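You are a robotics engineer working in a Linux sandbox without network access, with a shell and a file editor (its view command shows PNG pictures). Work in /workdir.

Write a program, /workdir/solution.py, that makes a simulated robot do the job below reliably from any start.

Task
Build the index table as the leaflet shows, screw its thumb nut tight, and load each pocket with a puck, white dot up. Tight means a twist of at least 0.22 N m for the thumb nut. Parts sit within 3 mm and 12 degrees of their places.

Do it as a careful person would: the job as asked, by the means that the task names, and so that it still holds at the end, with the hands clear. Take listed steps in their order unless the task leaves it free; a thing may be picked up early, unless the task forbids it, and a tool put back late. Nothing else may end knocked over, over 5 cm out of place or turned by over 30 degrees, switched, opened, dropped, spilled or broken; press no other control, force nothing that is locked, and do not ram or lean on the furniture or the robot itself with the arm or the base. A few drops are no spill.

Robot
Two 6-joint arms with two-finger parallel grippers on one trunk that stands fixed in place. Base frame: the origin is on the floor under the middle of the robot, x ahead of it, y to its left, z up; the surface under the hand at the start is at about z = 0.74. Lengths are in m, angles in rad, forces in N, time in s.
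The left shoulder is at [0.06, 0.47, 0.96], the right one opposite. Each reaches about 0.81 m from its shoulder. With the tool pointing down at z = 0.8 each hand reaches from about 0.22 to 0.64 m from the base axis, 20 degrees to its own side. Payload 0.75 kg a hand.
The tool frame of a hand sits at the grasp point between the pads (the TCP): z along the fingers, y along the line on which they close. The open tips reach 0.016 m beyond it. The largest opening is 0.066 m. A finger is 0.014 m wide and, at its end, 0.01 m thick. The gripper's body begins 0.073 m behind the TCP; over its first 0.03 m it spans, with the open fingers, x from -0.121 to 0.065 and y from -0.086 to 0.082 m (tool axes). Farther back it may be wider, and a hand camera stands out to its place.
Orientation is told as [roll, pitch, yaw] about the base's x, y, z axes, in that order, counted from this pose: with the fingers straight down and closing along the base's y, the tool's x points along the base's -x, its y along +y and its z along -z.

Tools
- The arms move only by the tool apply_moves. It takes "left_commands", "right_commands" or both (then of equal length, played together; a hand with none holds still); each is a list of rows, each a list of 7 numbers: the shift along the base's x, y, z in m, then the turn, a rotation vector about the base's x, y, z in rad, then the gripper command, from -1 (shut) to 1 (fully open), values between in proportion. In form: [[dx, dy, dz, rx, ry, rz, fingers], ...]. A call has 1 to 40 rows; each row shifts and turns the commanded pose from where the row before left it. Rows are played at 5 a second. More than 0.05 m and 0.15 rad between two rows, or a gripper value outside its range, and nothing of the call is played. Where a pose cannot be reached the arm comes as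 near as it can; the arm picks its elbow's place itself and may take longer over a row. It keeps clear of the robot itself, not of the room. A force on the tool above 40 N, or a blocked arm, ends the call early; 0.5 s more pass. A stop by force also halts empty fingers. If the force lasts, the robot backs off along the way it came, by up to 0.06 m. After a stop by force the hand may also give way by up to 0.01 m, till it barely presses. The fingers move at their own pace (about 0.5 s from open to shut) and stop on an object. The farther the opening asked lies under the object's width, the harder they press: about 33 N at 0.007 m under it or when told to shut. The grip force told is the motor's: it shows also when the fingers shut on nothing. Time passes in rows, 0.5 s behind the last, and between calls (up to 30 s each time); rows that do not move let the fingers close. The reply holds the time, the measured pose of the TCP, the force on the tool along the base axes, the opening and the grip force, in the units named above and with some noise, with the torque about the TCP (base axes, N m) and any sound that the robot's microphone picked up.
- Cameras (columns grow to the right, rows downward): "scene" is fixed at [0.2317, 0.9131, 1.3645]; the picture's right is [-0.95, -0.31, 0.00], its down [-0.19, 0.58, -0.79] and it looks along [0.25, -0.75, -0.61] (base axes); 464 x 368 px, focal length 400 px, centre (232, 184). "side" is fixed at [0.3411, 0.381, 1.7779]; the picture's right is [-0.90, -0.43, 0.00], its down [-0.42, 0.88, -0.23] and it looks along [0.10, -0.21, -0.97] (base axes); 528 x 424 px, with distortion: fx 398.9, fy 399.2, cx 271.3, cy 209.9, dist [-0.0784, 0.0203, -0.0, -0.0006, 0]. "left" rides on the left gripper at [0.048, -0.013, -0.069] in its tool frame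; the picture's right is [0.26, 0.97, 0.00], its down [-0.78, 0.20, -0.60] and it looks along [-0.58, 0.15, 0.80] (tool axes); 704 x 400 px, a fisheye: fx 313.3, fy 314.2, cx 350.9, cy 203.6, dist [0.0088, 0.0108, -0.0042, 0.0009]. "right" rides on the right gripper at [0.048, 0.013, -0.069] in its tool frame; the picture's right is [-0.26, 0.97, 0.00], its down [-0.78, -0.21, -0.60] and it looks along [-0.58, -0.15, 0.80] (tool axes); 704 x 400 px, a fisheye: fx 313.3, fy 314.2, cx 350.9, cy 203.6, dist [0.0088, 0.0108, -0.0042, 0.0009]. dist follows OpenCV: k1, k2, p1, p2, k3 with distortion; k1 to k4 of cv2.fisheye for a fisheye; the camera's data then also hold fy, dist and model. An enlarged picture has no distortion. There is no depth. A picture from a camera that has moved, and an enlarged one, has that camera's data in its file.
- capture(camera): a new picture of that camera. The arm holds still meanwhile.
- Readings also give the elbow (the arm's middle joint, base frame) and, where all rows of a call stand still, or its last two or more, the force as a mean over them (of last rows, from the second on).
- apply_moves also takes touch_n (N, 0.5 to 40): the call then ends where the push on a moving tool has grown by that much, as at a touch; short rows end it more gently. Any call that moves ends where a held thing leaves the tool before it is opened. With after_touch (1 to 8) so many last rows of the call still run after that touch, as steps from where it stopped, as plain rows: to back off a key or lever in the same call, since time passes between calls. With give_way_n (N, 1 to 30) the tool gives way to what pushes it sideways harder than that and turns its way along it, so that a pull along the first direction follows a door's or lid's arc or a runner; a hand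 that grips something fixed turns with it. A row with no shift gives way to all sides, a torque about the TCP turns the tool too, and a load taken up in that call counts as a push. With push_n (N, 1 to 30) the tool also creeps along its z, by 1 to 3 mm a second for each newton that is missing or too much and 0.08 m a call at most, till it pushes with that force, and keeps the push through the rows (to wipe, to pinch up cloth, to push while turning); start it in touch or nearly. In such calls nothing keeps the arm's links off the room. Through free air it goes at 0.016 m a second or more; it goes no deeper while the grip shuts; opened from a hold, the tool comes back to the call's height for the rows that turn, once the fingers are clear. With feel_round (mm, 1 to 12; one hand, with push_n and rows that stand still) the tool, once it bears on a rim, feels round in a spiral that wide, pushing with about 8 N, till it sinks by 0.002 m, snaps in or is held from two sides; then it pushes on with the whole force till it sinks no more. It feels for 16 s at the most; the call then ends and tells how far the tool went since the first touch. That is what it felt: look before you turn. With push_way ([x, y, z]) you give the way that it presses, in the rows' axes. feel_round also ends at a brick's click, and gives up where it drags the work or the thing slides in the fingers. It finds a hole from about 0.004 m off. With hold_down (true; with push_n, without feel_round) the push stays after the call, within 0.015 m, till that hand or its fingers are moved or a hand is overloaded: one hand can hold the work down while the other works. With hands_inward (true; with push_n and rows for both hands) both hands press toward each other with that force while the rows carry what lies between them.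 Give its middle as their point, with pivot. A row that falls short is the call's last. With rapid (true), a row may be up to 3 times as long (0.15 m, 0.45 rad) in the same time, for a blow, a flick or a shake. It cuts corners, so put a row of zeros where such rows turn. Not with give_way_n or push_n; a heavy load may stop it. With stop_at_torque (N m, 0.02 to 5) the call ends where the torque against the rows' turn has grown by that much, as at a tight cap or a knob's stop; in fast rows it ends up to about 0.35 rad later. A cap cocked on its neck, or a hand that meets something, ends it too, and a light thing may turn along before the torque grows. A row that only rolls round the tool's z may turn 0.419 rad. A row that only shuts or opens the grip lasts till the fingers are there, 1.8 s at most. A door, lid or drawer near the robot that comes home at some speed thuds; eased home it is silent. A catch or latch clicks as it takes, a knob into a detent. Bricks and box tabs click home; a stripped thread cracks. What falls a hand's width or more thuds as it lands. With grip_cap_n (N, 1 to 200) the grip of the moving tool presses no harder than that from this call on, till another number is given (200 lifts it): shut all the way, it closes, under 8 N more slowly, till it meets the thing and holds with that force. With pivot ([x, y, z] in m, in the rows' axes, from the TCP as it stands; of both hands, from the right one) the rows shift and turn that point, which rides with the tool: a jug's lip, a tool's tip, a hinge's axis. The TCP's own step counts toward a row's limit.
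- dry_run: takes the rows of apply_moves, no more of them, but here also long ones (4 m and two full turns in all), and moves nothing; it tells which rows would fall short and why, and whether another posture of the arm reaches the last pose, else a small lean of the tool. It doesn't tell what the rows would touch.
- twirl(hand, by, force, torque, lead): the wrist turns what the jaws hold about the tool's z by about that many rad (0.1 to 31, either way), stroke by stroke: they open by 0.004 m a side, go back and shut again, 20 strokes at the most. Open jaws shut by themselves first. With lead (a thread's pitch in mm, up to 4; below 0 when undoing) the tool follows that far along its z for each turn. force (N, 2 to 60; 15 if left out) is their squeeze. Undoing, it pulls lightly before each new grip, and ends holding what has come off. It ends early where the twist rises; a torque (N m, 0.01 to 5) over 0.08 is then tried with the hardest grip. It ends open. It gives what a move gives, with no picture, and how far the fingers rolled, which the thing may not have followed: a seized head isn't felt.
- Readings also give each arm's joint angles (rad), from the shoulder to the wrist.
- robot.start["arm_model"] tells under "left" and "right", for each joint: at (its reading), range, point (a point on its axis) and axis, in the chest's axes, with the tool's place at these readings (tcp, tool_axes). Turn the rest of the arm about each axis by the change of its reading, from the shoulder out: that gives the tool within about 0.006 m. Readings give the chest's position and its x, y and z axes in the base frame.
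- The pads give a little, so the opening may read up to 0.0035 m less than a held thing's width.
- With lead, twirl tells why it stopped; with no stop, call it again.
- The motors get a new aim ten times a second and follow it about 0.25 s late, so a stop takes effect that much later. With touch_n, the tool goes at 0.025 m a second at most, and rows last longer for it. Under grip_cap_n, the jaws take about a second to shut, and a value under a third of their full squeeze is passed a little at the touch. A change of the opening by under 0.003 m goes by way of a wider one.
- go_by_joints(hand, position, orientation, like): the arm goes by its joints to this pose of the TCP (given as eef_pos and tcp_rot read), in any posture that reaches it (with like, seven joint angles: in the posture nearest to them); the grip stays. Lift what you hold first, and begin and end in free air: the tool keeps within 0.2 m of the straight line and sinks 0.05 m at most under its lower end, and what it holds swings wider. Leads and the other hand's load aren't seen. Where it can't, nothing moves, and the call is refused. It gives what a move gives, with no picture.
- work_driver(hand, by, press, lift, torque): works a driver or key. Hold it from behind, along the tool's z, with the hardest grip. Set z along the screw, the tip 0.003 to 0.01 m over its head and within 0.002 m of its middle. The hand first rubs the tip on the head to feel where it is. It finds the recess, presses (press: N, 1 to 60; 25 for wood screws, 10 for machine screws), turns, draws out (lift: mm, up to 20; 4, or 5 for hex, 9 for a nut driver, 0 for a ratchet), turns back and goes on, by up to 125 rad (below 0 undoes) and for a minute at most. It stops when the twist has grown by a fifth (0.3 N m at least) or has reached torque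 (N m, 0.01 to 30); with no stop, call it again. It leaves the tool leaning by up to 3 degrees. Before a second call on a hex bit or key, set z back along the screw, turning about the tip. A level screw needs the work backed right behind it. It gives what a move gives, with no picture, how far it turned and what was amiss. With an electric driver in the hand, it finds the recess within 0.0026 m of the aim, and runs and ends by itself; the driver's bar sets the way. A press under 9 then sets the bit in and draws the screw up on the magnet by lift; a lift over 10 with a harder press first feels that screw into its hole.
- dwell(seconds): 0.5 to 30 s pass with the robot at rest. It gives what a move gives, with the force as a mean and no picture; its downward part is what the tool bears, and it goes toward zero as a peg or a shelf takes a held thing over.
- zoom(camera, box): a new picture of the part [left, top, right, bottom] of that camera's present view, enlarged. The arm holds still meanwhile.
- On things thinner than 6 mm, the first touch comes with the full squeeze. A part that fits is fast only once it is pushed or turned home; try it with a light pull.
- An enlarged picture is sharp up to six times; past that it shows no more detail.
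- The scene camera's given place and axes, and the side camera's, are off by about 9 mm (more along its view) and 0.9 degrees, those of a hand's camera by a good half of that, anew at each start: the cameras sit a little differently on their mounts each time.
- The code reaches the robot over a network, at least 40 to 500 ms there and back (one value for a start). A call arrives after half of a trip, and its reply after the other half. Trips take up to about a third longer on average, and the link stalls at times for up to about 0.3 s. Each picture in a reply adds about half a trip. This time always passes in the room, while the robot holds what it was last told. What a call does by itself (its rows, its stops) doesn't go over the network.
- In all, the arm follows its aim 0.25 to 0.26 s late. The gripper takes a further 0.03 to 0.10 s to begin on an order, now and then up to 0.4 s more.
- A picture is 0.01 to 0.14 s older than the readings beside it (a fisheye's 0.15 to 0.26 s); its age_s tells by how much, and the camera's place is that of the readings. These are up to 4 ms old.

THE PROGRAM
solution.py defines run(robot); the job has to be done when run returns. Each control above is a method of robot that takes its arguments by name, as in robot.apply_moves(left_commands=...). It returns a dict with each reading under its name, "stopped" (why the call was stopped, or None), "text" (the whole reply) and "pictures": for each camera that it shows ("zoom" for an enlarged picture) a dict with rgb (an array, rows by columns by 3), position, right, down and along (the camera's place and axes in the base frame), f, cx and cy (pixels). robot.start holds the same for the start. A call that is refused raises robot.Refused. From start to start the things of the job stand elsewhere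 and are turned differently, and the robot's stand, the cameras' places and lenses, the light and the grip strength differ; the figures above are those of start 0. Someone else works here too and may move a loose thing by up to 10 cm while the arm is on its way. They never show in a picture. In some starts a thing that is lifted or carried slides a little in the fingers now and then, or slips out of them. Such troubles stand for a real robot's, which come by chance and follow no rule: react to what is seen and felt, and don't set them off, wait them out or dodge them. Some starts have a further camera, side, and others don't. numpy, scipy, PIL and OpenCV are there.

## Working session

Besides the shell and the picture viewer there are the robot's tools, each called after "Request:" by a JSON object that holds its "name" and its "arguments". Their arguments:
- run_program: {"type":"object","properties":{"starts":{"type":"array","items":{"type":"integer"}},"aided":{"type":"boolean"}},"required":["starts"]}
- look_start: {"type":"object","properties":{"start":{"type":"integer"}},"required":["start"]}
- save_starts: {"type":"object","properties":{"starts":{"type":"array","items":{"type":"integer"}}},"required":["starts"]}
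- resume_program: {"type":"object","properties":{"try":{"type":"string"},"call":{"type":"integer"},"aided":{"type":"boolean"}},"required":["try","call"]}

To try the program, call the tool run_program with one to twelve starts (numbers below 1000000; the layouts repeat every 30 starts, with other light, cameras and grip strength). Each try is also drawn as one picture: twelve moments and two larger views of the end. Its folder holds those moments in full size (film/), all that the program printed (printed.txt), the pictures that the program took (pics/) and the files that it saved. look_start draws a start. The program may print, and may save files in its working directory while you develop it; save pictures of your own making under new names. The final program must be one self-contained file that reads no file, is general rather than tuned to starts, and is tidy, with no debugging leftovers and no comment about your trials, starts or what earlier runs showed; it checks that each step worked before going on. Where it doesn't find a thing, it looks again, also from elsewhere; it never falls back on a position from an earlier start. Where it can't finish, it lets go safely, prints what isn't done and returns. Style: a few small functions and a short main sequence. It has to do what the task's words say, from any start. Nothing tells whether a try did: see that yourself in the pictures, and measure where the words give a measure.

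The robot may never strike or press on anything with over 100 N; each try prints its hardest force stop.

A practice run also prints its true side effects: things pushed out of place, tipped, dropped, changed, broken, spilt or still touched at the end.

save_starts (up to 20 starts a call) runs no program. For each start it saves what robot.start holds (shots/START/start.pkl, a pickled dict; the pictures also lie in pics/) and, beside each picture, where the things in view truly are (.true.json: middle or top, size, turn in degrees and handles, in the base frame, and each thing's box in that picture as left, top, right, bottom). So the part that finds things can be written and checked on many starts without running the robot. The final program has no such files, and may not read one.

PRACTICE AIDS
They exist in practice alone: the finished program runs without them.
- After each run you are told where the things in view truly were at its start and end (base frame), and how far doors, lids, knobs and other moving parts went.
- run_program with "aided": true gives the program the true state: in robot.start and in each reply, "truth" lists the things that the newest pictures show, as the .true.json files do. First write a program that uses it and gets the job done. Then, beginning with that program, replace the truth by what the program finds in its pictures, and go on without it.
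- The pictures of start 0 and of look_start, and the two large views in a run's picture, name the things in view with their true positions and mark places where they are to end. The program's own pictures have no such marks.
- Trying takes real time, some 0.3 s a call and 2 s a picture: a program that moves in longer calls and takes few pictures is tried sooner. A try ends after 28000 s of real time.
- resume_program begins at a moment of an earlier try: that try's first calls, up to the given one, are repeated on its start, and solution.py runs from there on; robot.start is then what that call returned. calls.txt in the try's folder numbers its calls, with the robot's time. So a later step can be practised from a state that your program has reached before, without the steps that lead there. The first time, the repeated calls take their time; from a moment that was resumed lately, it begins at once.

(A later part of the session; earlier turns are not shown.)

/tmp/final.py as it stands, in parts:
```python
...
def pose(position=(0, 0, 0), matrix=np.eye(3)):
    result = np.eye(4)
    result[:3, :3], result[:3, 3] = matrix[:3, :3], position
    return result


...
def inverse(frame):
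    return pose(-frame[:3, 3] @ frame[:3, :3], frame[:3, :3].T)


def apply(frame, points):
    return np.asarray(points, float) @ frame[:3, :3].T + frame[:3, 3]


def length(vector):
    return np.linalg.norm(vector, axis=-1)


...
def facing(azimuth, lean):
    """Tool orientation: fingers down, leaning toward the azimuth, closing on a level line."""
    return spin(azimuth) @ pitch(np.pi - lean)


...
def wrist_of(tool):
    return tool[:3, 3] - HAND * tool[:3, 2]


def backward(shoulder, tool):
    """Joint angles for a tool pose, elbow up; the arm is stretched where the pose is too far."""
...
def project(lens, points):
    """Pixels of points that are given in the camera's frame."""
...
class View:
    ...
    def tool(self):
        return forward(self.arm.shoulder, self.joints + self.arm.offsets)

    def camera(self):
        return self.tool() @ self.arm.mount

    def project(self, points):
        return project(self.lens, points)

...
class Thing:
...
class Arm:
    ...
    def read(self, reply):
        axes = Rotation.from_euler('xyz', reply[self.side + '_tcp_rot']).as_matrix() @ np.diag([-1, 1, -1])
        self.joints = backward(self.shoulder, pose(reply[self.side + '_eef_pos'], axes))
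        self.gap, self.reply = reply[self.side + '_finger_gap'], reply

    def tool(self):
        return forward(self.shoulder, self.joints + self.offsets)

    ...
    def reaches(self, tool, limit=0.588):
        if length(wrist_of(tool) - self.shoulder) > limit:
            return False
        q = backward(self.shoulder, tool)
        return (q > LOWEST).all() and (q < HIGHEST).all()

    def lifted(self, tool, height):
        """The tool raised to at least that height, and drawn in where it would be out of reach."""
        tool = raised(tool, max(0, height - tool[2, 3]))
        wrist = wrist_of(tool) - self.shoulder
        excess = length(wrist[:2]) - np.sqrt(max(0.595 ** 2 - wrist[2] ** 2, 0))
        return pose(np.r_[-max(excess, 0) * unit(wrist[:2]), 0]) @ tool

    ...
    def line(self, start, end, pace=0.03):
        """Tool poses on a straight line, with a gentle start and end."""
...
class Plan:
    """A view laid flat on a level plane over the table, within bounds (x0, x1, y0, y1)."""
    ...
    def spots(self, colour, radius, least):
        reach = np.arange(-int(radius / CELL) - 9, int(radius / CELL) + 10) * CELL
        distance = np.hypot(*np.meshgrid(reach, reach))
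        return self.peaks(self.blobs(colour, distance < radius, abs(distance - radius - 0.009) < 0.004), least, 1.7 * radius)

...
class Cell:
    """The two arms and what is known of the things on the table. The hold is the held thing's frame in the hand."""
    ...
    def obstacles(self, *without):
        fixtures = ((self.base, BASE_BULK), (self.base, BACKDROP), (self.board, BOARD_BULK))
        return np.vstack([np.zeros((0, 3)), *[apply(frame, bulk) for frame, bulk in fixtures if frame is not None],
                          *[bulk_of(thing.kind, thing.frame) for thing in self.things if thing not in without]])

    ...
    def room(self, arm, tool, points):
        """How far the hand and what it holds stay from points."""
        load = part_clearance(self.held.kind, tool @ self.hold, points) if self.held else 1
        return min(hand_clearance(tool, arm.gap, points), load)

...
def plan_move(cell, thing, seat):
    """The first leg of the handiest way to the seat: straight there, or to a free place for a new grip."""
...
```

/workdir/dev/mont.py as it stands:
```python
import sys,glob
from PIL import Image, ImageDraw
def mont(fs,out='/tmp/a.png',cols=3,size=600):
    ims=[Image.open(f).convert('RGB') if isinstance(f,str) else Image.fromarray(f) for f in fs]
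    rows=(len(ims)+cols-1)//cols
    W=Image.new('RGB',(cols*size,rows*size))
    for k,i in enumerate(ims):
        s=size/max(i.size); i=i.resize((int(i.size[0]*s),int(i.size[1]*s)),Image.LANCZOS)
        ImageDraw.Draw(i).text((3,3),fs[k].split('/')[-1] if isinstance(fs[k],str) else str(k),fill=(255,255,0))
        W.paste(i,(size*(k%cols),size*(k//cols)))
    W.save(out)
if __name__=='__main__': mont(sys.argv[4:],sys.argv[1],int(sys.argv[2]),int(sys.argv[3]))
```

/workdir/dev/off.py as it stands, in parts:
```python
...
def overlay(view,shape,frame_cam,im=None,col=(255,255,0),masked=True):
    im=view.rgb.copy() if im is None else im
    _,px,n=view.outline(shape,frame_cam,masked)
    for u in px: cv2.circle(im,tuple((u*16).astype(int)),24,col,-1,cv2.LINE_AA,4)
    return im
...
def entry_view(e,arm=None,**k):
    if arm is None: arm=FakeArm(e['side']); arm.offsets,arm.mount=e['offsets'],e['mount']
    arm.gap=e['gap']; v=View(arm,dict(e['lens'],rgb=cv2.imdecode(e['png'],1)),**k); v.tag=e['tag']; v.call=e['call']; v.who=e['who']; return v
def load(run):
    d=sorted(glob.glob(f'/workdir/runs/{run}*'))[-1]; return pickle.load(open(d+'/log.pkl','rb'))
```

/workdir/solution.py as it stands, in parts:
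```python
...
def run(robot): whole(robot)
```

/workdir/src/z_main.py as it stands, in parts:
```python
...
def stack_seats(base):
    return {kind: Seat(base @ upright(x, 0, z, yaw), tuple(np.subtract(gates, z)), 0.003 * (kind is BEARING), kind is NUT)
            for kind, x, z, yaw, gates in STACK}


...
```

View /tmp/a.png

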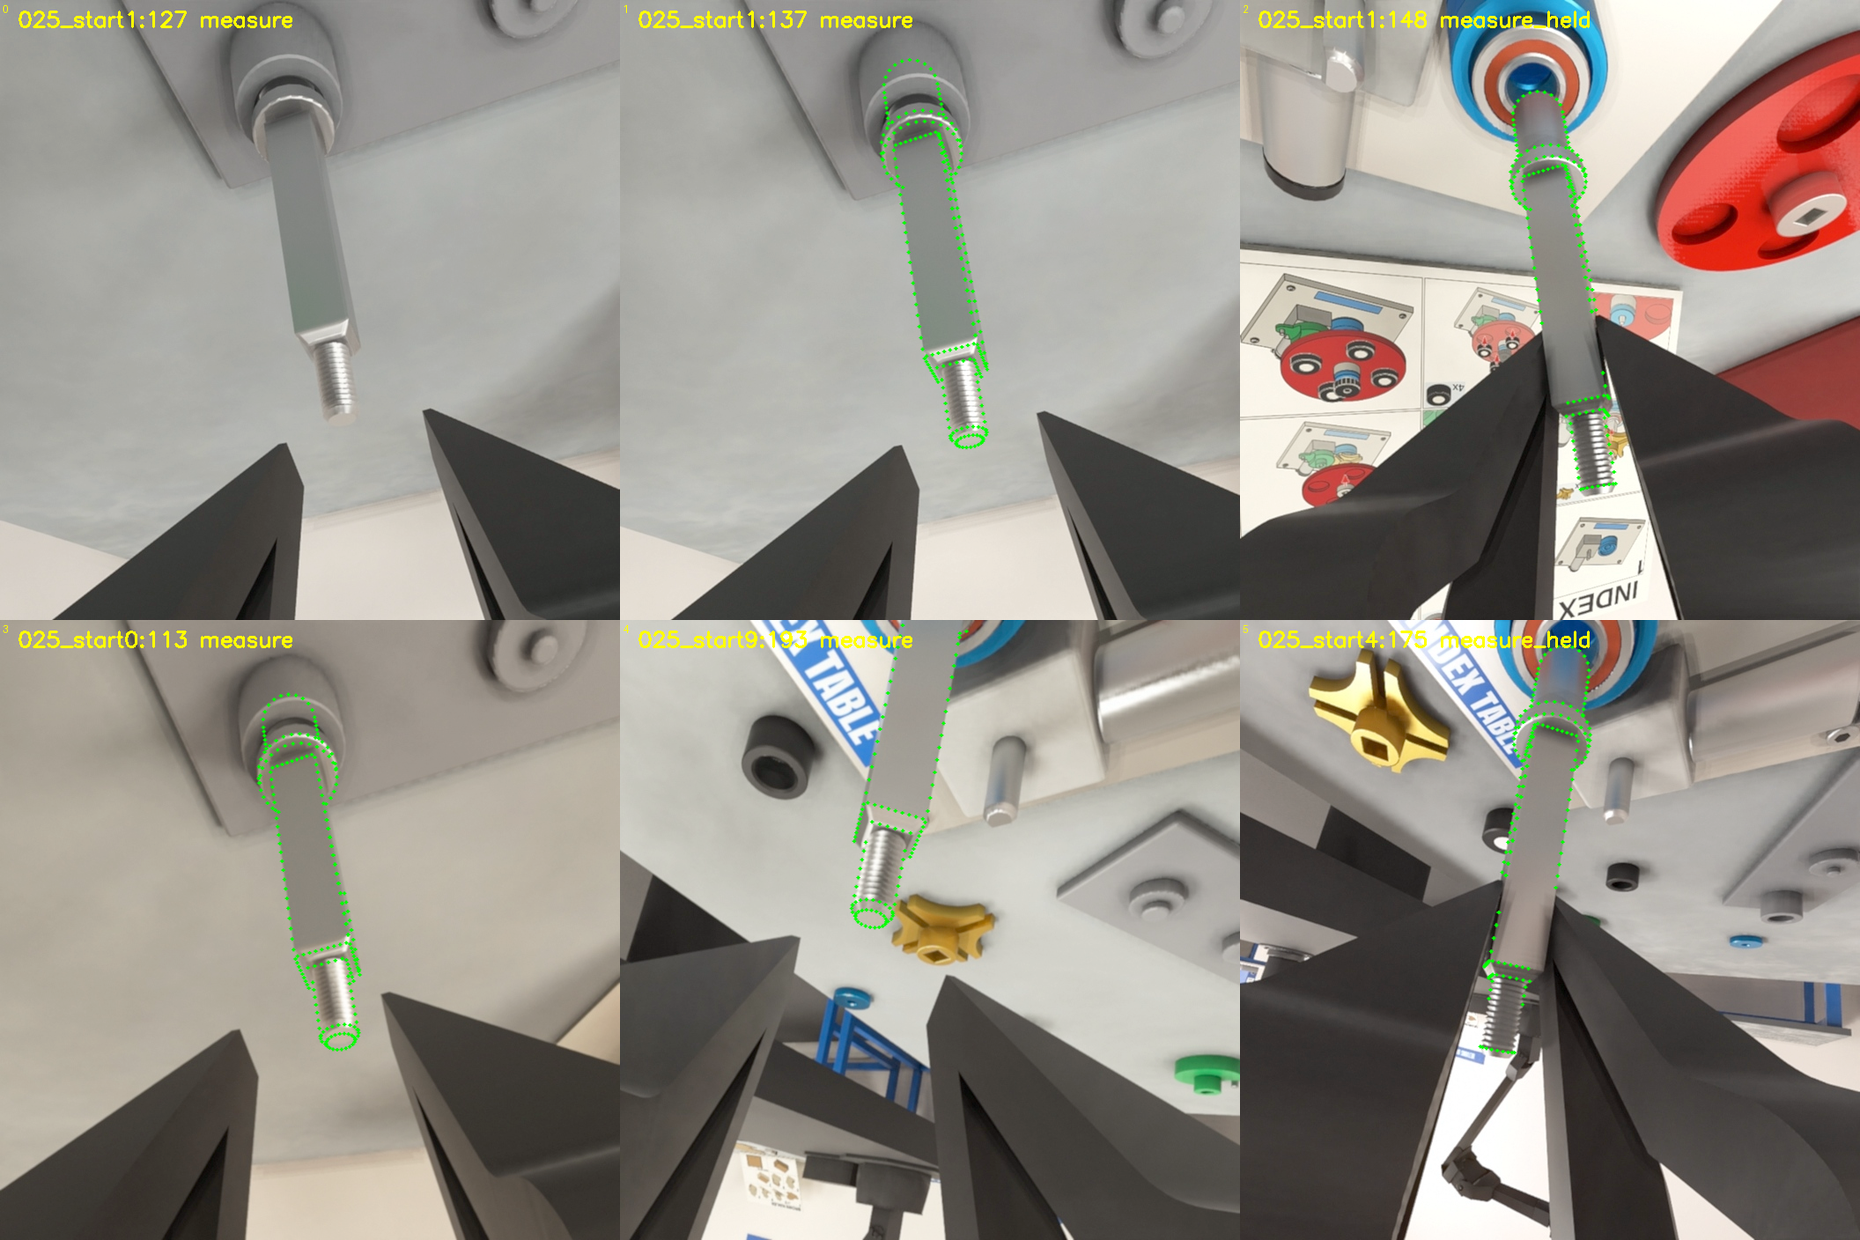

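```bash
cd /workdir; cat > /tmp/a.py <<'E'
import re,glob
for f in sorted(glob.glob('runs/025_*/notes.txt')):
    L=open(f).read().split('\n'); plan=None
    for i,l in enumerate(L):
        m=re.match(r'\[\d+\] plan (.*) (left|right) cost \S+ \S+ lean (\S+) \[(\S+) (\S+) (\S+)\]',l)
        if m: plan=m.groups()
        if ' sink ' in l and i+1<len(L) and ' measure ' in L[i+1] and float(plan[5])>.745:
            s=re.findall(r'\[([^\]]*)\]',l)[1].split()[:3]; mm=re.findall(r'\[([^\]]*)\]',L[i+1])[1].split()
            print(f[9:15],plan[0][:9].ljust(9),plan[1][0],plan[2].ljust(4),'sink',*s,'| seen',*mm[:3],'| yaw',mm[5])
E
python3 /tmp/a.py | sort -k3,3 -k4,4n | awk '{print}' | column -t | cut -c1-100
```

```text
bash: column: command not found
Traceback (most recent call last):
  File "/tmp/a.py", line 7, in <module>
    if ' sink ' in l and i+1<len(L) and ' measure ' in L[i+1] and float(plan[5])>.745:
                                                                        ~~~~^^^
TypeError: 'NoneType' object is not subscriptable
```

```bash
cd /workdir; sed -i "s/if ' sink ' in l and/if plan and ' sink ' in l and/" /tmp/a.py; python3 /tmp/a.py | sort -t' ' -k1.18,1.24
```

```text
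start0 index dis l 0.0  sink -0.9 0.6 0.5 | seen -0.1 0.6 0.6 | yaw 1.8
start0 spindle   l 0.0  sink -0.1 -0.7 0.7 | seen -0.4 -0.5 0.3 | yaw 3.2
start4 ball bear l 0.0  sink 0.6 0.7 0.3 | seen 0.2 0.4 0.8 | yaw 0.1
start4 clamp was l 0.0  sink 1.2 1.1 0.0 | seen 0.4 0.6 0.8 | yaw 0.1
start4 geneva cr l 0.0  sink 2.2 -1.6 -0.3 | seen 0.3 -0.0 -0.2 | yaw -6.4
start4 index dis l 0.0  sink 0.4 1.2 1.0 | seen -0.1 0.3 1.3 | yaw -1.3
start4 work puck l 0.0  sink 0.0 0.0 -1.1 | seen 0.4 -1.3 -1.0 | yaw 0.0
start7 index dis l 0.0  sink -0.5 -0.3 0.8 | seen -0.1 -0.5 1.1 | yaw -0.4
start7 spacer sl l 0.0  sink -0.7 0.2 0.2 | seen -0.5 0.2 0.9 | yaw -0.0
start7 work puck l 0.0  sink 0.4 -0.2 -0.7 | seen 1.2 -1.1 -1.1 | yaw 0.0
start9 ball bear l 0.0  sink 0.2 0.9 -0.1 | seen -0.5 -0.1 0.1 | yaw 0.1
start0 spacer sl l 0.1  sink -0.6 0.3 -0.2 | seen -0.5 0.7 0.2 | yaw -0.0
start4 work puck l 0.1  sink -1.7 0.3 -1.9 | seen -2.3 0.8 -0.7 | yaw 0.3
start7 work puck l 0.1  sink -0.9 0.5 -1.6 | seen -1.3 0.6 -0.7 | yaw 0.2
start7 work puck l 0.1  sink 0.9 -1.1 -2.0 | seen 2.1 -0.2 -0.9 | yaw 0.0
start0 drive cra l 0.15 sink -0.2 -0.8 -1.1 | seen -0.3 0.2 -0.3 | yaw -9.0
start2 spacer sl l 0.15 sink 0.4 0.0 0.3 | seen -0.4 -0.7 0.1 | yaw -0.0
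start7 work puck l 0.15 sink -1.6 1.1 -2.0 | seen 0.6 -0.2 -0.9 | yaw 0.0
start1 clamp was l 0.2  sink 1.5 -0.4 0.8 | seen 0.2 -0.1 1.7 | yaw -0.0
start1 index dis l 0.2  sink 0.2 0.3 1.0 | seen -0.8 -0.2 1.6 | yaw -4.0
start1 spacer sl l 0.2  sink 0.7 0.7 0.6 | seen 0.2 0.3 0.8 | yaw 0.0
start2 ball bear l 0.2  sink 1.0 0.4 -1.2 | seen -0.0 -0.3 -0.0 | yaw 0.1
start2 index dis l 0.2  sink 2.1 -0.4 0.4 | seen -0.3 -1.0 1.3 | yaw -0.1
start4 spacer sl l 0.2  sink 2.3 0.5 0.2 | seen 0.6 0.0 0.7 | yaw -0.0
start4 work puck l 0.2  sink -1.4 -1.5 -1.6 | seen -2.6 -0.9 -0.5 | yaw -0.0
start0 geneva cr l 0.3  sink -0.4 -0.5 -0.3 | seen -0.4 -0.3 -0.6 | yaw -1.3
start1 geneva cr l 0.3  sink 1.1 -0.5 0.4 | seen 0.6 0.2 0.3 | yaw -0.8
start4 drive cra l 0.3  sink 0.2 0.7 -0.3 | seen 0.1 0.4 -0.0 | yaw 1.1
start0 ball bear l 0.4  sink -0.2 -0.0 -0.9 | seen 0.1 0.2 -0.2 | yaw 0.0
start4 spindle   l 0.7  sink 0.8 0.5 -0.2 | seen -0.1 -1.0 -0.0 | yaw -12.8
start9 spindle   l 0.7  sink 0.2 0.5 -0.9 | seen -0.3 -0.3 0.3 | yaw 29.1
start7 ball bear l 0.8  sink -0.2 0.2 -0.9 | seen 0.1 0.5 0.7 | yaw -0.0
start2 drive cra r 0.1  sink 0.3 -0.4 -0.5 | seen 0.0 0.5 -0.7 | yaw -3.5
start2 clamp was r 0.3  sink 0.2 -0.7 0.1 | seen -0.9 0.1 0.3 | yaw 0.0
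start2 geneva cr r 0.3  sink -0.2 -0.1 0.2 | seen 0.4 1.1 -0.9 | yaw 9.2
start2 spindle   r 0.3  sink -0.4 -0.5 -0.5 | seen -0.7 -0.0 1.8 | yaw -68.9
start1 drive cra r 0.4  sink 0.0 -1.0 -1.5 | seen -0.1 -0.4 -1.4 | yaw -0.1
start1 ball bear r 0.6  sink -0.8 -1.7 -0.7 | seen -1.0 -1.5 0.2 | yaw 0.0
start1 spindle   r 0.6  sink -0.6 -2.1 -0.7 | seen 0.2 -1.1 0.5 | yaw -94.0
start5 ball bear r 0.6  sink -0.9 -1.7 -1.5 | seen -1.6 -2.4 -1.3 | yaw 0.1
start7 clamp was r 0.7  sink -0.2 -0.9 0.2 | seen -0.5 -0.3 0.4 | yaw 0.0
start7 geneva cr r 0.7  sink 0.5 -0.5 0.4 | seen 0.4 0.2 -0.2 | yaw -1.5
start7 spindle   r 0.7  sink 0.5 -0.6 -0.1 | seen 1.4 0.8 -1.7 | yaw -7.6
start7 drive cra r 0.9  sink 0.2 -0.0 -1.2 | seen -0.4 -0.5 -2.0 | yaw 10.9
```

```bash
cd /workdir; cat > /tmp/a.py <<'E'
exec(open('/workdir/dev/off.py').read())
L,S=load('025_start3'); ims=[]
for e in L:
    if e['who'][0]=='scan':
        v=entry_view(e); im=v.rgb.copy(); p=v.project(apply(inverse(v.camera()),[.278,-.126,.752])); print(e['call'],e['side'],p, v.camera()[:3,3])
        if abs(p).max()<2000: cv2.circle(im,tuple(p.astype(int)),25,(255,255,0),1)
        pl=Plan(v,(.2,.8,-.45,.7)); print('   ',[(round(float(s),2),q[:2].round(3).tolist()) for s,q in pl.spots('black',.018,.1)][:12])
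        ims.append(im)
L,S=load('025_start1'); e=[e for e in L if e['call']==629][0]; v=entry_view(e); ims.append(overlay(v,PUCK.shape,inverse(v.arm.mount)@e['hold']))
mont(ims,cols=3,size=640)
E
python3 /tmp/a.py
```

```text
53 right [274.7394 -12.091 ] [ 0.284  -0.0563  1.0767]
    [(0.95, [0.634, 0.264]), (0.86, [0.61, 0.177]), (0.75, [0.299, 0.365]), (0.63, [0.413, 0.083]), (0.57, [0.611, -0.073]), (0.46, [0.355, 0.23]), (0.36, [0.596, 0.117]), (0.32, [0.548, -0.073]), (0.31, [0.506, 0.102]), (0.3, [0.587, -0.127]), (0.3, [0.295, -0.124]), (0.28, [0.746, -0.145])]
68 right [589.764   14.8051] [ 0.4819 -0.3112  1.0764]
    [(0.62, [0.634, -0.19]), (0.49, [0.617, 0.158]), (0.49, [0.62, -0.085]), (0.41, [0.284, -0.13]), (0.33, [0.59, 0.111]), (0.3, [0.568, 0.06]), (0.3, [0.298, 0.122]), (0.29, [0.76, 0.056]), (0.27, [0.547, -0.076]), (0.27, [0.547, -0.075]), (0.27, [0.548, -0.079]), (0.27, [0.548, -0.078])]
76 right [469.5683  54.8762] [ 0.2254 -0.2503  1.0774]
    [(0.86, [0.355, 0.222]), (0.54, [0.61, -0.081]), (0.52, [0.283, -0.132]), (0.47, [0.631, -0.187]), (0.43, [0.548, -0.076]), (0.43, [0.548, -0.075]), (0.43, [0.55, -0.076]), (0.38, [0.587, -0.132]), (0.25, [0.235, 0.113]), (0.22, [0.403, 0.188]), (0.16, [0.7, -0.127]), (0.14, [0.394, 0.129])]
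84 right [ 314.3102 -253.6088] [ 0.5009 -0.2409  1.0703]
    [(0.55, [0.634, -0.189]), (0.47, [0.622, -0.084]), (0.39, [0.719, -0.139]), (0.26, [0.586, -0.13]), (0.18, [0.757, 0.05]), (0.16, [0.781, -0.181]), (0.13, [0.742, -0.063]), (0.12, [0.787, -0.048]), (0.11, [0.761, -0.036])]
90 left [133.0508 -51.1595] [0.3604 0.1081 1.0766]
    [(0.9, [0.611, 0.179]), (0.58, [0.307, 0.368]), (0.54, [0.643, 0.258]), (0.53, [0.415, 0.089]), (0.44, [0.361, 0.233]), (0.32, [0.773, 0.015]), (0.26, [0.508, -0.07]), (0.25, [0.565, -0.316]), (0.25, [0.587, 0.11]), (0.25, [0.587, 0.111]), (0.25, [0.587, 0.113]), (0.25, [0.587, 0.114])]
97 left [ 155.2095 -286.5297] [0.5113 0.3398 1.0743]
    [(0.79, [0.616, 0.185]), (0.4, [0.643, 0.275]), (0.22, [0.583, 0.237]), (0.21, [0.79, 0.224]), (0.2, [0.782, 0.668]), (0.12, [0.796, 0.102])]
101 left [35.9608 -1.0127] [0.2582 0.2881 1.0724]
    [(0.83, [0.611, 0.183]), (0.69, [0.629, 0.276]), (0.65, [0.358, 0.242]), (0.36, [0.301, 0.372]), (0.31, [0.418, 0.111]), (0.3, [0.398, 0.101]), (0.29, [0.542, -0.078]), (0.23, [0.241, 0.348]), (0.22, [0.518, -0.046]), (0.16, [0.316, 0.104]), (0.11, [0.505, 0.006]), (0.1, [0.493, 0.033])]
105 left [ 206.9271 -339.8011] [0.5294 0.4301 1.0698]
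    [(0.37, [0.659, 0.29]), (0.31, [0.256, 0.675]), (0.3, [0.62, 0.665]), (0.24, [0.796, 0.21]), (0.17, [0.782, 0.669]), (0.11, [0.554, 0.492]), (0.11, [0.554, 0.494]), (0.11, [0.554, 0.495]), (0.11, [0.554, 0.497]), (0.11, [0.556, 0.492]), (0.11, [0.556, 0.494]), (0.11, [0.556, 0.495])]
109 left [ 167.6942 -275.3897] [0.5046 0.2403 1.0668]
    [(0.78, [0.61, 0.179]), (0.64, [0.643, 0.275]), (0.49, [0.596, 0.116]), (0.32, [0.608, 0.662]), (0.3, [0.77, 0.006]), (0.25, [0.656, 0.659]), (0.17, [0.64, -0.058]), (0.15, [0.796, 0.222]), (0.15, [0.796, 0.224]), (0.15, [0.796, 0.225]), (0.15, [0.796, 0.227]), (0.15, [0.796, 0.228])]
114 left [138.3921 211.5434] [0.2279 0.2815 1.0761]
    [(0.87, [0.61, 0.182]), (0.66, [0.358, 0.243]), (0.49, [0.545, -0.066]), (0.44, [0.496, 0.132]), (0.43, [0.301, 0.377]), (0.34, [0.398, 0.101]), (0.28, [0.598, 0.11]), (0.22, [0.241, 0.3]), (0.16, [0.485, 0.102]), (0.16, [0.316, 0.105]), (0.12, [0.506, -0.042])]
```

View /tmp/a.png

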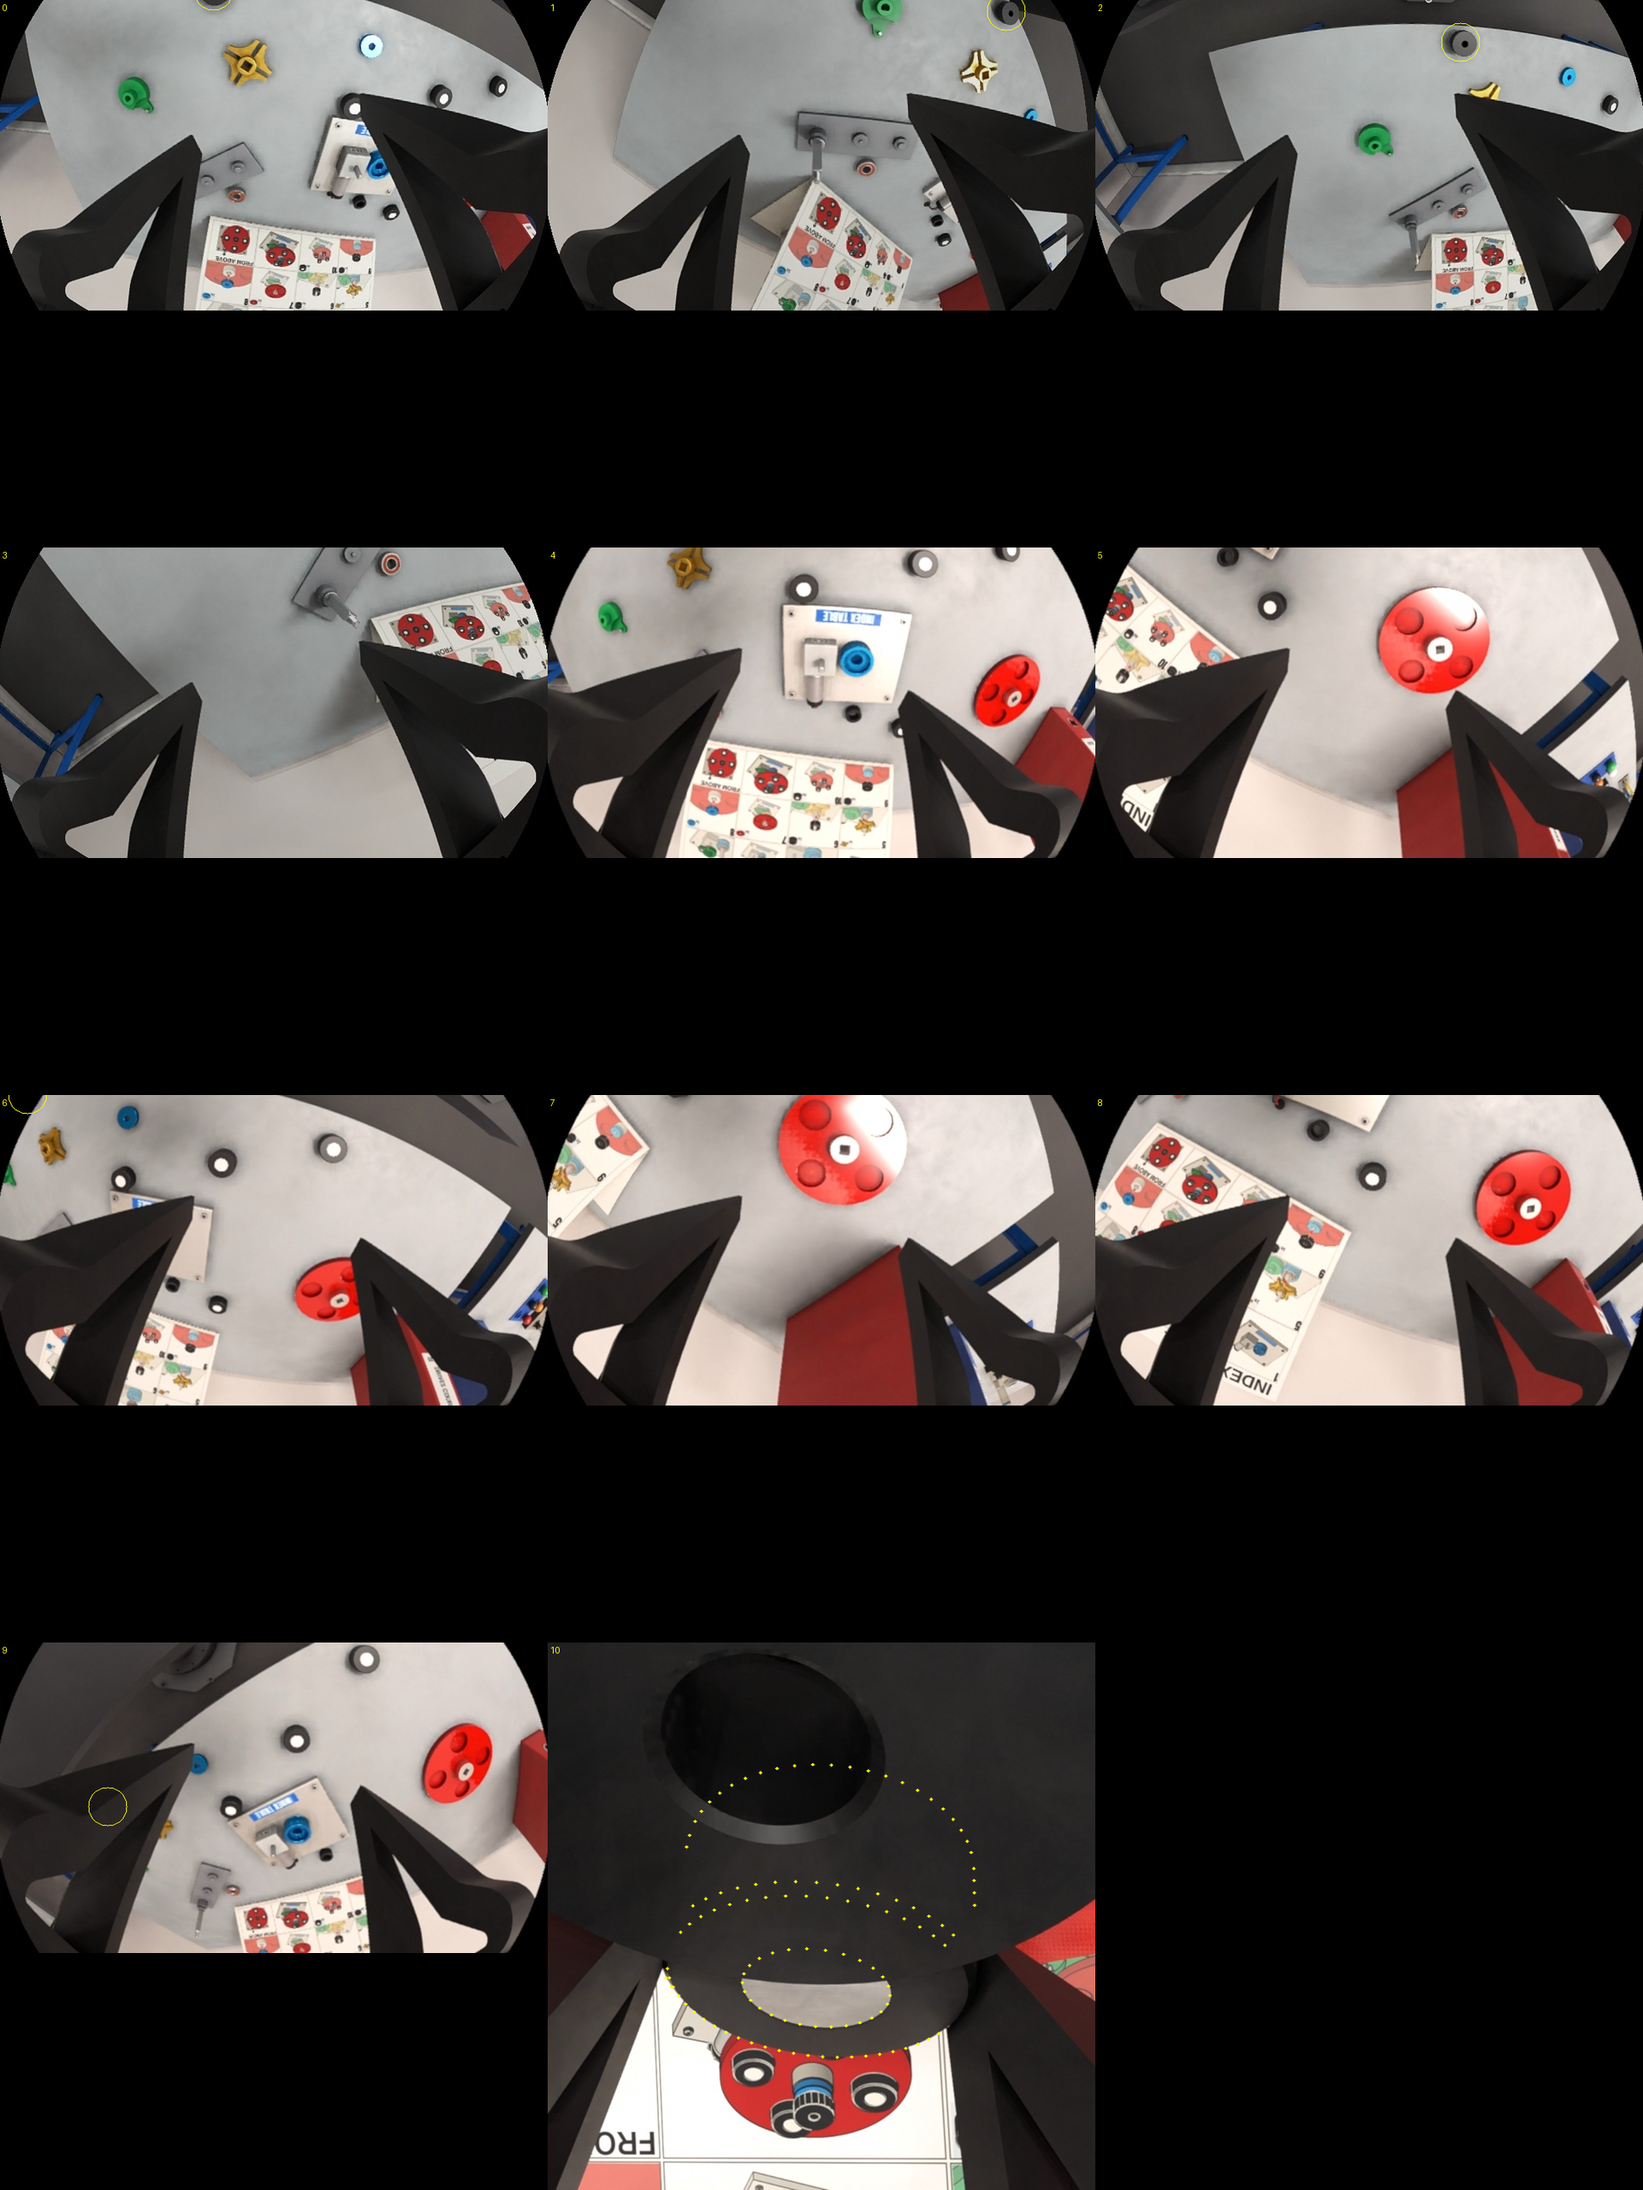

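```bash
cd /workdir; for s in 1 2 4 7; do echo == $s; grep -E 'stroke|thread|measure thumb|measure index' runs/025_start$s/notes.txt | cut -c1-170 | (head -7; echo ...; tail -6); done; grep -h room runs/025_start*/notes.txt | grep -v checkpoint | awk '$(NF-2)>$(NF-3)+0.5 || $(NF-1)>0.005 || $NF>0.05'
```

```text
== 1
[309] measure index disc 0.93 [-0.2 -0.0 -1.2 -1.2 3.0 1.2]
[343] measure index disc 0.93 [-0.8 -0.2 1.6 5.5 2.6 -4.0]
[378] measure thumb nut 0.71 [2.1 1.4 -2.6 -1.4 3.9 0.0]
[400] thread 2.4000000000000004 [-1.4 -0.1 0.0 43.2 3.1 -2405.1]
[404] measure thumb nut 0.72 [0.1 -0.1 0.2 6.2 -13.4 -0.5]
[404] stroke plan left 1.91 0.3
[408] measure thumb nut 0.78 [-0.6 -1.0 0.3 -17.8 20.7 -2.3]
...
== 2
[294] measure index disc 0.94 [0.8 2.4 1.6 9.2 4.5 3.7]
[330] measure index disc 0.92 [-0.3 -1.0 1.3 6.2 0.7 -0.1]
[369] measure thumb nut 0.81 [-1.8 1.8 1.5 14.4 4.6 -0.5]
[393] thread 2.2 [-1.6 0.2 -0.3 34.1 -0.3 -2180.4]
[397] measure thumb nut 0.73 [-0.4 0.3 0.0 20.3 -2.8 0.1]
[397] stroke plan left 2.04 0.4
[401] measure thumb nut 0.83 [-0.7 -1.6 0.1 -20.5 12.0 4.9]
...
== 4
[319] measure index disc 0.95 [2.2 3.8 -1.5 2.3 -0.6 0.0]
[348] measure index disc 0.93 [-0.1 0.3 1.3 -2.5 5.8 -1.3]
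[404] measure thumb nut 0.76 [-1.5 0.4 2.8 7.8 18.6 -0.1]
[428] thread 5.7 [0.2 0.1 -1.1 2.1 -1.9 595.4]
[432] measure thumb nut 0.81 [0.7 0.5 -0.2 -6.6 -3.0 0.0]
[432] stroke plan left 0.31 0.0
[436] measure thumb nut 0.84 [0.2 -0.2 -0.1 -7.2 6.1 -1.6]
...
== 7
[209] measure index disc 0.96 [1.4 0.5 0.4 5.6 -1.4 2.9]
[233] measure index disc 0.95 [-0.1 -0.5 1.1 6.6 -2.0 -0.4]
[261] measure thumb nut 0.8 [0.7 -1.2 -1.2 8.0 -8.6 -0.1]
[280] thread 3.5 [-0.3 -0.3 -0.7 -6.4 -20.7 2774.7]
[284] measure thumb nut 0.84 [-0.2 -0.1 -0.1 13.9 -11.7 -0.0]
[284] stroke plan left 0.31 0.0
[289] measure thumb nut 0.83 [-0.5 -0.2 -0.2 -0.8 1.4 0.3]
...
[83] room thumb nut 0.05 0.88 -0.0004 0.0
[97] room thumb nut 0.0 0.65 0.003 0.0
[97] room work puck 1.05 inf 0.0011 0.0
[127] room geneva cross inf inf -0.003 0.03
[127] room clamp washer 0.0 0.0 0.0149 0.0
[113] room spacer sleeve inf inf -0.0053 0.0
[113] room work puck 0.68 inf -0.0005 0.0
[134] room work puck 0.0 0.67 -0.0005 0.0
```

```bash
cd /workdir; cat > /tmp/a.py <<'E'
exec(open('/workdir/dev/off.py').read())
import cProfile,pstats
def cell_from(run,call=None):
    ck=pickle.load(open(sorted(glob.glob(f'/workdir/runs/{run}*'))[-1]+'/ckpt.pkl','rb')); s=ck[call or max(ck)]
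    cell=Cell.__new__(Cell); KN={k.name:k for k in KINDS}; cell.arms=[]
    for d in s['arms']:
        a=Arm.__new__(Arm); a.__dict__.update(d); cell.arms.append(a)
    cell.base,cell.board,cell.hold=s['base'],s['board'],s['hold']; cell.things=[Thing(KN[n],f,x) for n,f,x in s['things']]
    cell.working=None if s['working'] is None else cell.arms[s['working']]; cell.held=None
    return cell
c=cell_from('025_start9',193); a=c.arms[0]; print(a.tool(),a.gap,length(wrist_of(a.tool())-a.shoulder))
g=pose((0.27, 0.52, 1.07), facing(0, 0)); p=c.obstacles(); print(len(p))
for h in np.arange(1.07,1.24,.02):
    ends=[a.lifted(t,h) for t in (a.tool(),g)]; tools=a.line(*ends,pace=.015)
    print(round(h,2),[round(float(c.room(a,t,p)),3) for t in tools[::3]],[int(a.reaches(t,.6)) for t in tools], backward(a.shoulder,tools[0]))
c=cell_from('025_start0',83); th=c.all(CRANK)[0]
cProfile.run('plan_move(c,th,stack_seats(c.base)[CRANK])','/tmp/p'); pstats.Stats('/tmp/p').sort_stats('cumtime').print_stats(14)
E
python3 /tmp/a.py 2>&1 | cut -c1-220
```

```text
[[ 0.5233  0.7157 -0.4625  0.5149]
 [ 0.5487 -0.6983 -0.4596  0.3255]
 [-0.652  -0.0133 -0.7581  0.8986]
 [ 0.      0.      0.      1.    ]] 0.0243 0.5571227019085699
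6062
1.07 [0.214, 0.224, 0.23, 0.242, 0.253, 0.258, 0.282, 0.277, 0.253, 0.248] [0, 0, 0, 0, 1, 1, 1, 1, 1, 1, 1, 1, 1, 1, 1, 1, 1, 1, 1, 1, 1, 1, 1, 1, 1, 1, 1, 1, 1] [-0.0955  0.7251  0.5874 -0.6727  2.2091  1.9304]
1.09 [0.233, 0.242, 0.245, 0.259, 0.273, 0.277, 0.298, 0.282, 0.259, 0.254] [0, 0, 0, 0, 0, 1, 1, 1, 1, 1, 1, 1, 1, 1, 1, 1, 1, 1, 1, 1, 1, 1, 1, 1, 1, 1, 1, 1, 1] [-0.0955  0.6877  0.5865 -0.6912  2.2388  1.9   ]
1.11 [0.253, 0.26, 0.261, 0.277, 0.292, 0.287, 0.305, 0.288, 0.267, 0.262] [0, 0, 0, 0, 0, 0, 0, 1, 1, 1, 1, 1, 1, 1, 1, 1, 1, 1, 1, 1, 1, 1, 1, 1, 1, 1, 1, 1, 1] [-0.0955  0.6496  0.5856 -0.7117  2.2686  1.8676]
1.13 [0.274, 0.276, 0.278, 0.295, 0.309, 0.295, 0.313, 0.296, 0.275, 0.271] [0, 0, 0, 0, 0, 0, 0, 0, 1, 1, 1, 1, 1, 1, 1, 1, 1, 1, 1, 1, 1, 1, 1, 1, 1, 1, 1, 1, 1] [-0.0955  0.6106  0.5846 -0.7345  2.2986  1.8326]
1.15 [0.293, 0.293, 0.295, 0.313, 0.317, 0.304, 0.322, 0.304, 0.285, 0.281] [0, 0, 0, 0, 0, 0, 0, 0, 0, 0, 0, 1, 1, 1, 1, 1, 1, 1, 1, 1, 1, 1, 1, 1, 1, 1, 1, 1, 1] [-0.0955  0.5707  0.5836 -0.7601  2.3286  1.7948]
1.17 [0.311, 0.31, 0.313, 0.332, 0.325, 0.314, 0.332, 0.314, 0.295, 0.292] [0, 0, 0, 0, 0, 0, 0, 0, 0, 0, 0, 0, 0, 0, 1, 1, 1, 1, 1, 1, 1, 1, 1, 1, 1, 1, 1, 1, 1] [-0.0955  0.5296  0.5825 -0.7889  2.3588  1.7536]
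1.19 [0.329, 0.328, 0.331, 0.351, 0.334, 0.326, 0.344, 0.325, 0.307, 0.304] [0, 0, 0, 0, 0, 0, 0, 0, 0, 0, 0, 0, 0, 0, 0, 0, 0, 1, 1, 1, 1, 1, 1, 1, 1, 1, 1, 1, 1] [-0.0955  0.4871  0.5814 -0.8215  2.389   1.7084]
1.21 [0.347, 0.346, 0.351, 0.371, 0.345, 0.339, 0.356, 0.336, 0.32, 0.316] [0, 0, 0, 0, 0, 0, 0, 0, 0, 0, 0, 0, 0, 0, 0, 0, 0, 0, 0, 0, 0, 1, 1, 1, 1, 1, 1, 1, 1] [-0.0954  0.4431  0.5802 -0.8585  2.4192  1.6583]
1.23 [0.366, 0.366, 0.371, 0.389, 0.357, 0.353, 0.369, 0.349, 0.333, 0.33] [0, 0, 0, 0, 0, 0, 0, 0, 0, 0, 0, 0, 0, 0, 0, 0, 0, 0, 0, 0, 0, 0, 0, 0, 0, 0, 0, 0, 0] [-0.0954  0.3972  0.579  -0.901   2.4493  1.6025]
plan drive crank left cost 2.29 2.29 lean 0.6 [0.5644 0.1641 0.78  ]
Mon Dec 21 13:13:27 2026    /tmp/p

         358972 function calls (358969 primitive calls) in 2.970 seconds

   Ordered by: cumulative time
   List reduced from 155 to 14 due to restriction <14>

   ncalls  tottime  percall  cumtime  percall filename:lineno(function)
        1    0.000    0.000    2.970    2.970 {built-in method builtins.exec}
        1    0.000    0.000    2.970    2.970 <string>:1(<module>)
        1    0.000    0.000    2.969    2.969 /workdir/src/j_grips.py:98(plan_move)
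        2    0.044    0.022    2.932    1.466 /workdir/src/j_grips.py:46(grip_costs)
     2373    0.327    0.000    2.077    0.001 /workdir/src/h_cell.py:36(hand_clearance)
     4746    0.174    0.000    1.321    0.000 /workdir/src/h_cell.py:30(outside)
    25670    0.935    0.000    0.935    0.000 {method 'reduce' of 'numpy.ufunc' objects}
     4746    0.009    0.000    0.595    0.000 {method 'max' of 'numpy.ndarray' objects}
     7943    0.026    0.000    0.475    0.000 /workdir/src/a_math.py:78(length)
     1908    0.168    0.000    0.447    0.000 /workdir/src/a_math.py:142(backward)
     2493    0.023    0.000    0.369    0.000 /workdir/src/e_arm.py:39(reaches)
     8070    0.244    0.000    0.266    0.000 /workdir/src/a_math.py:74(apply)
```

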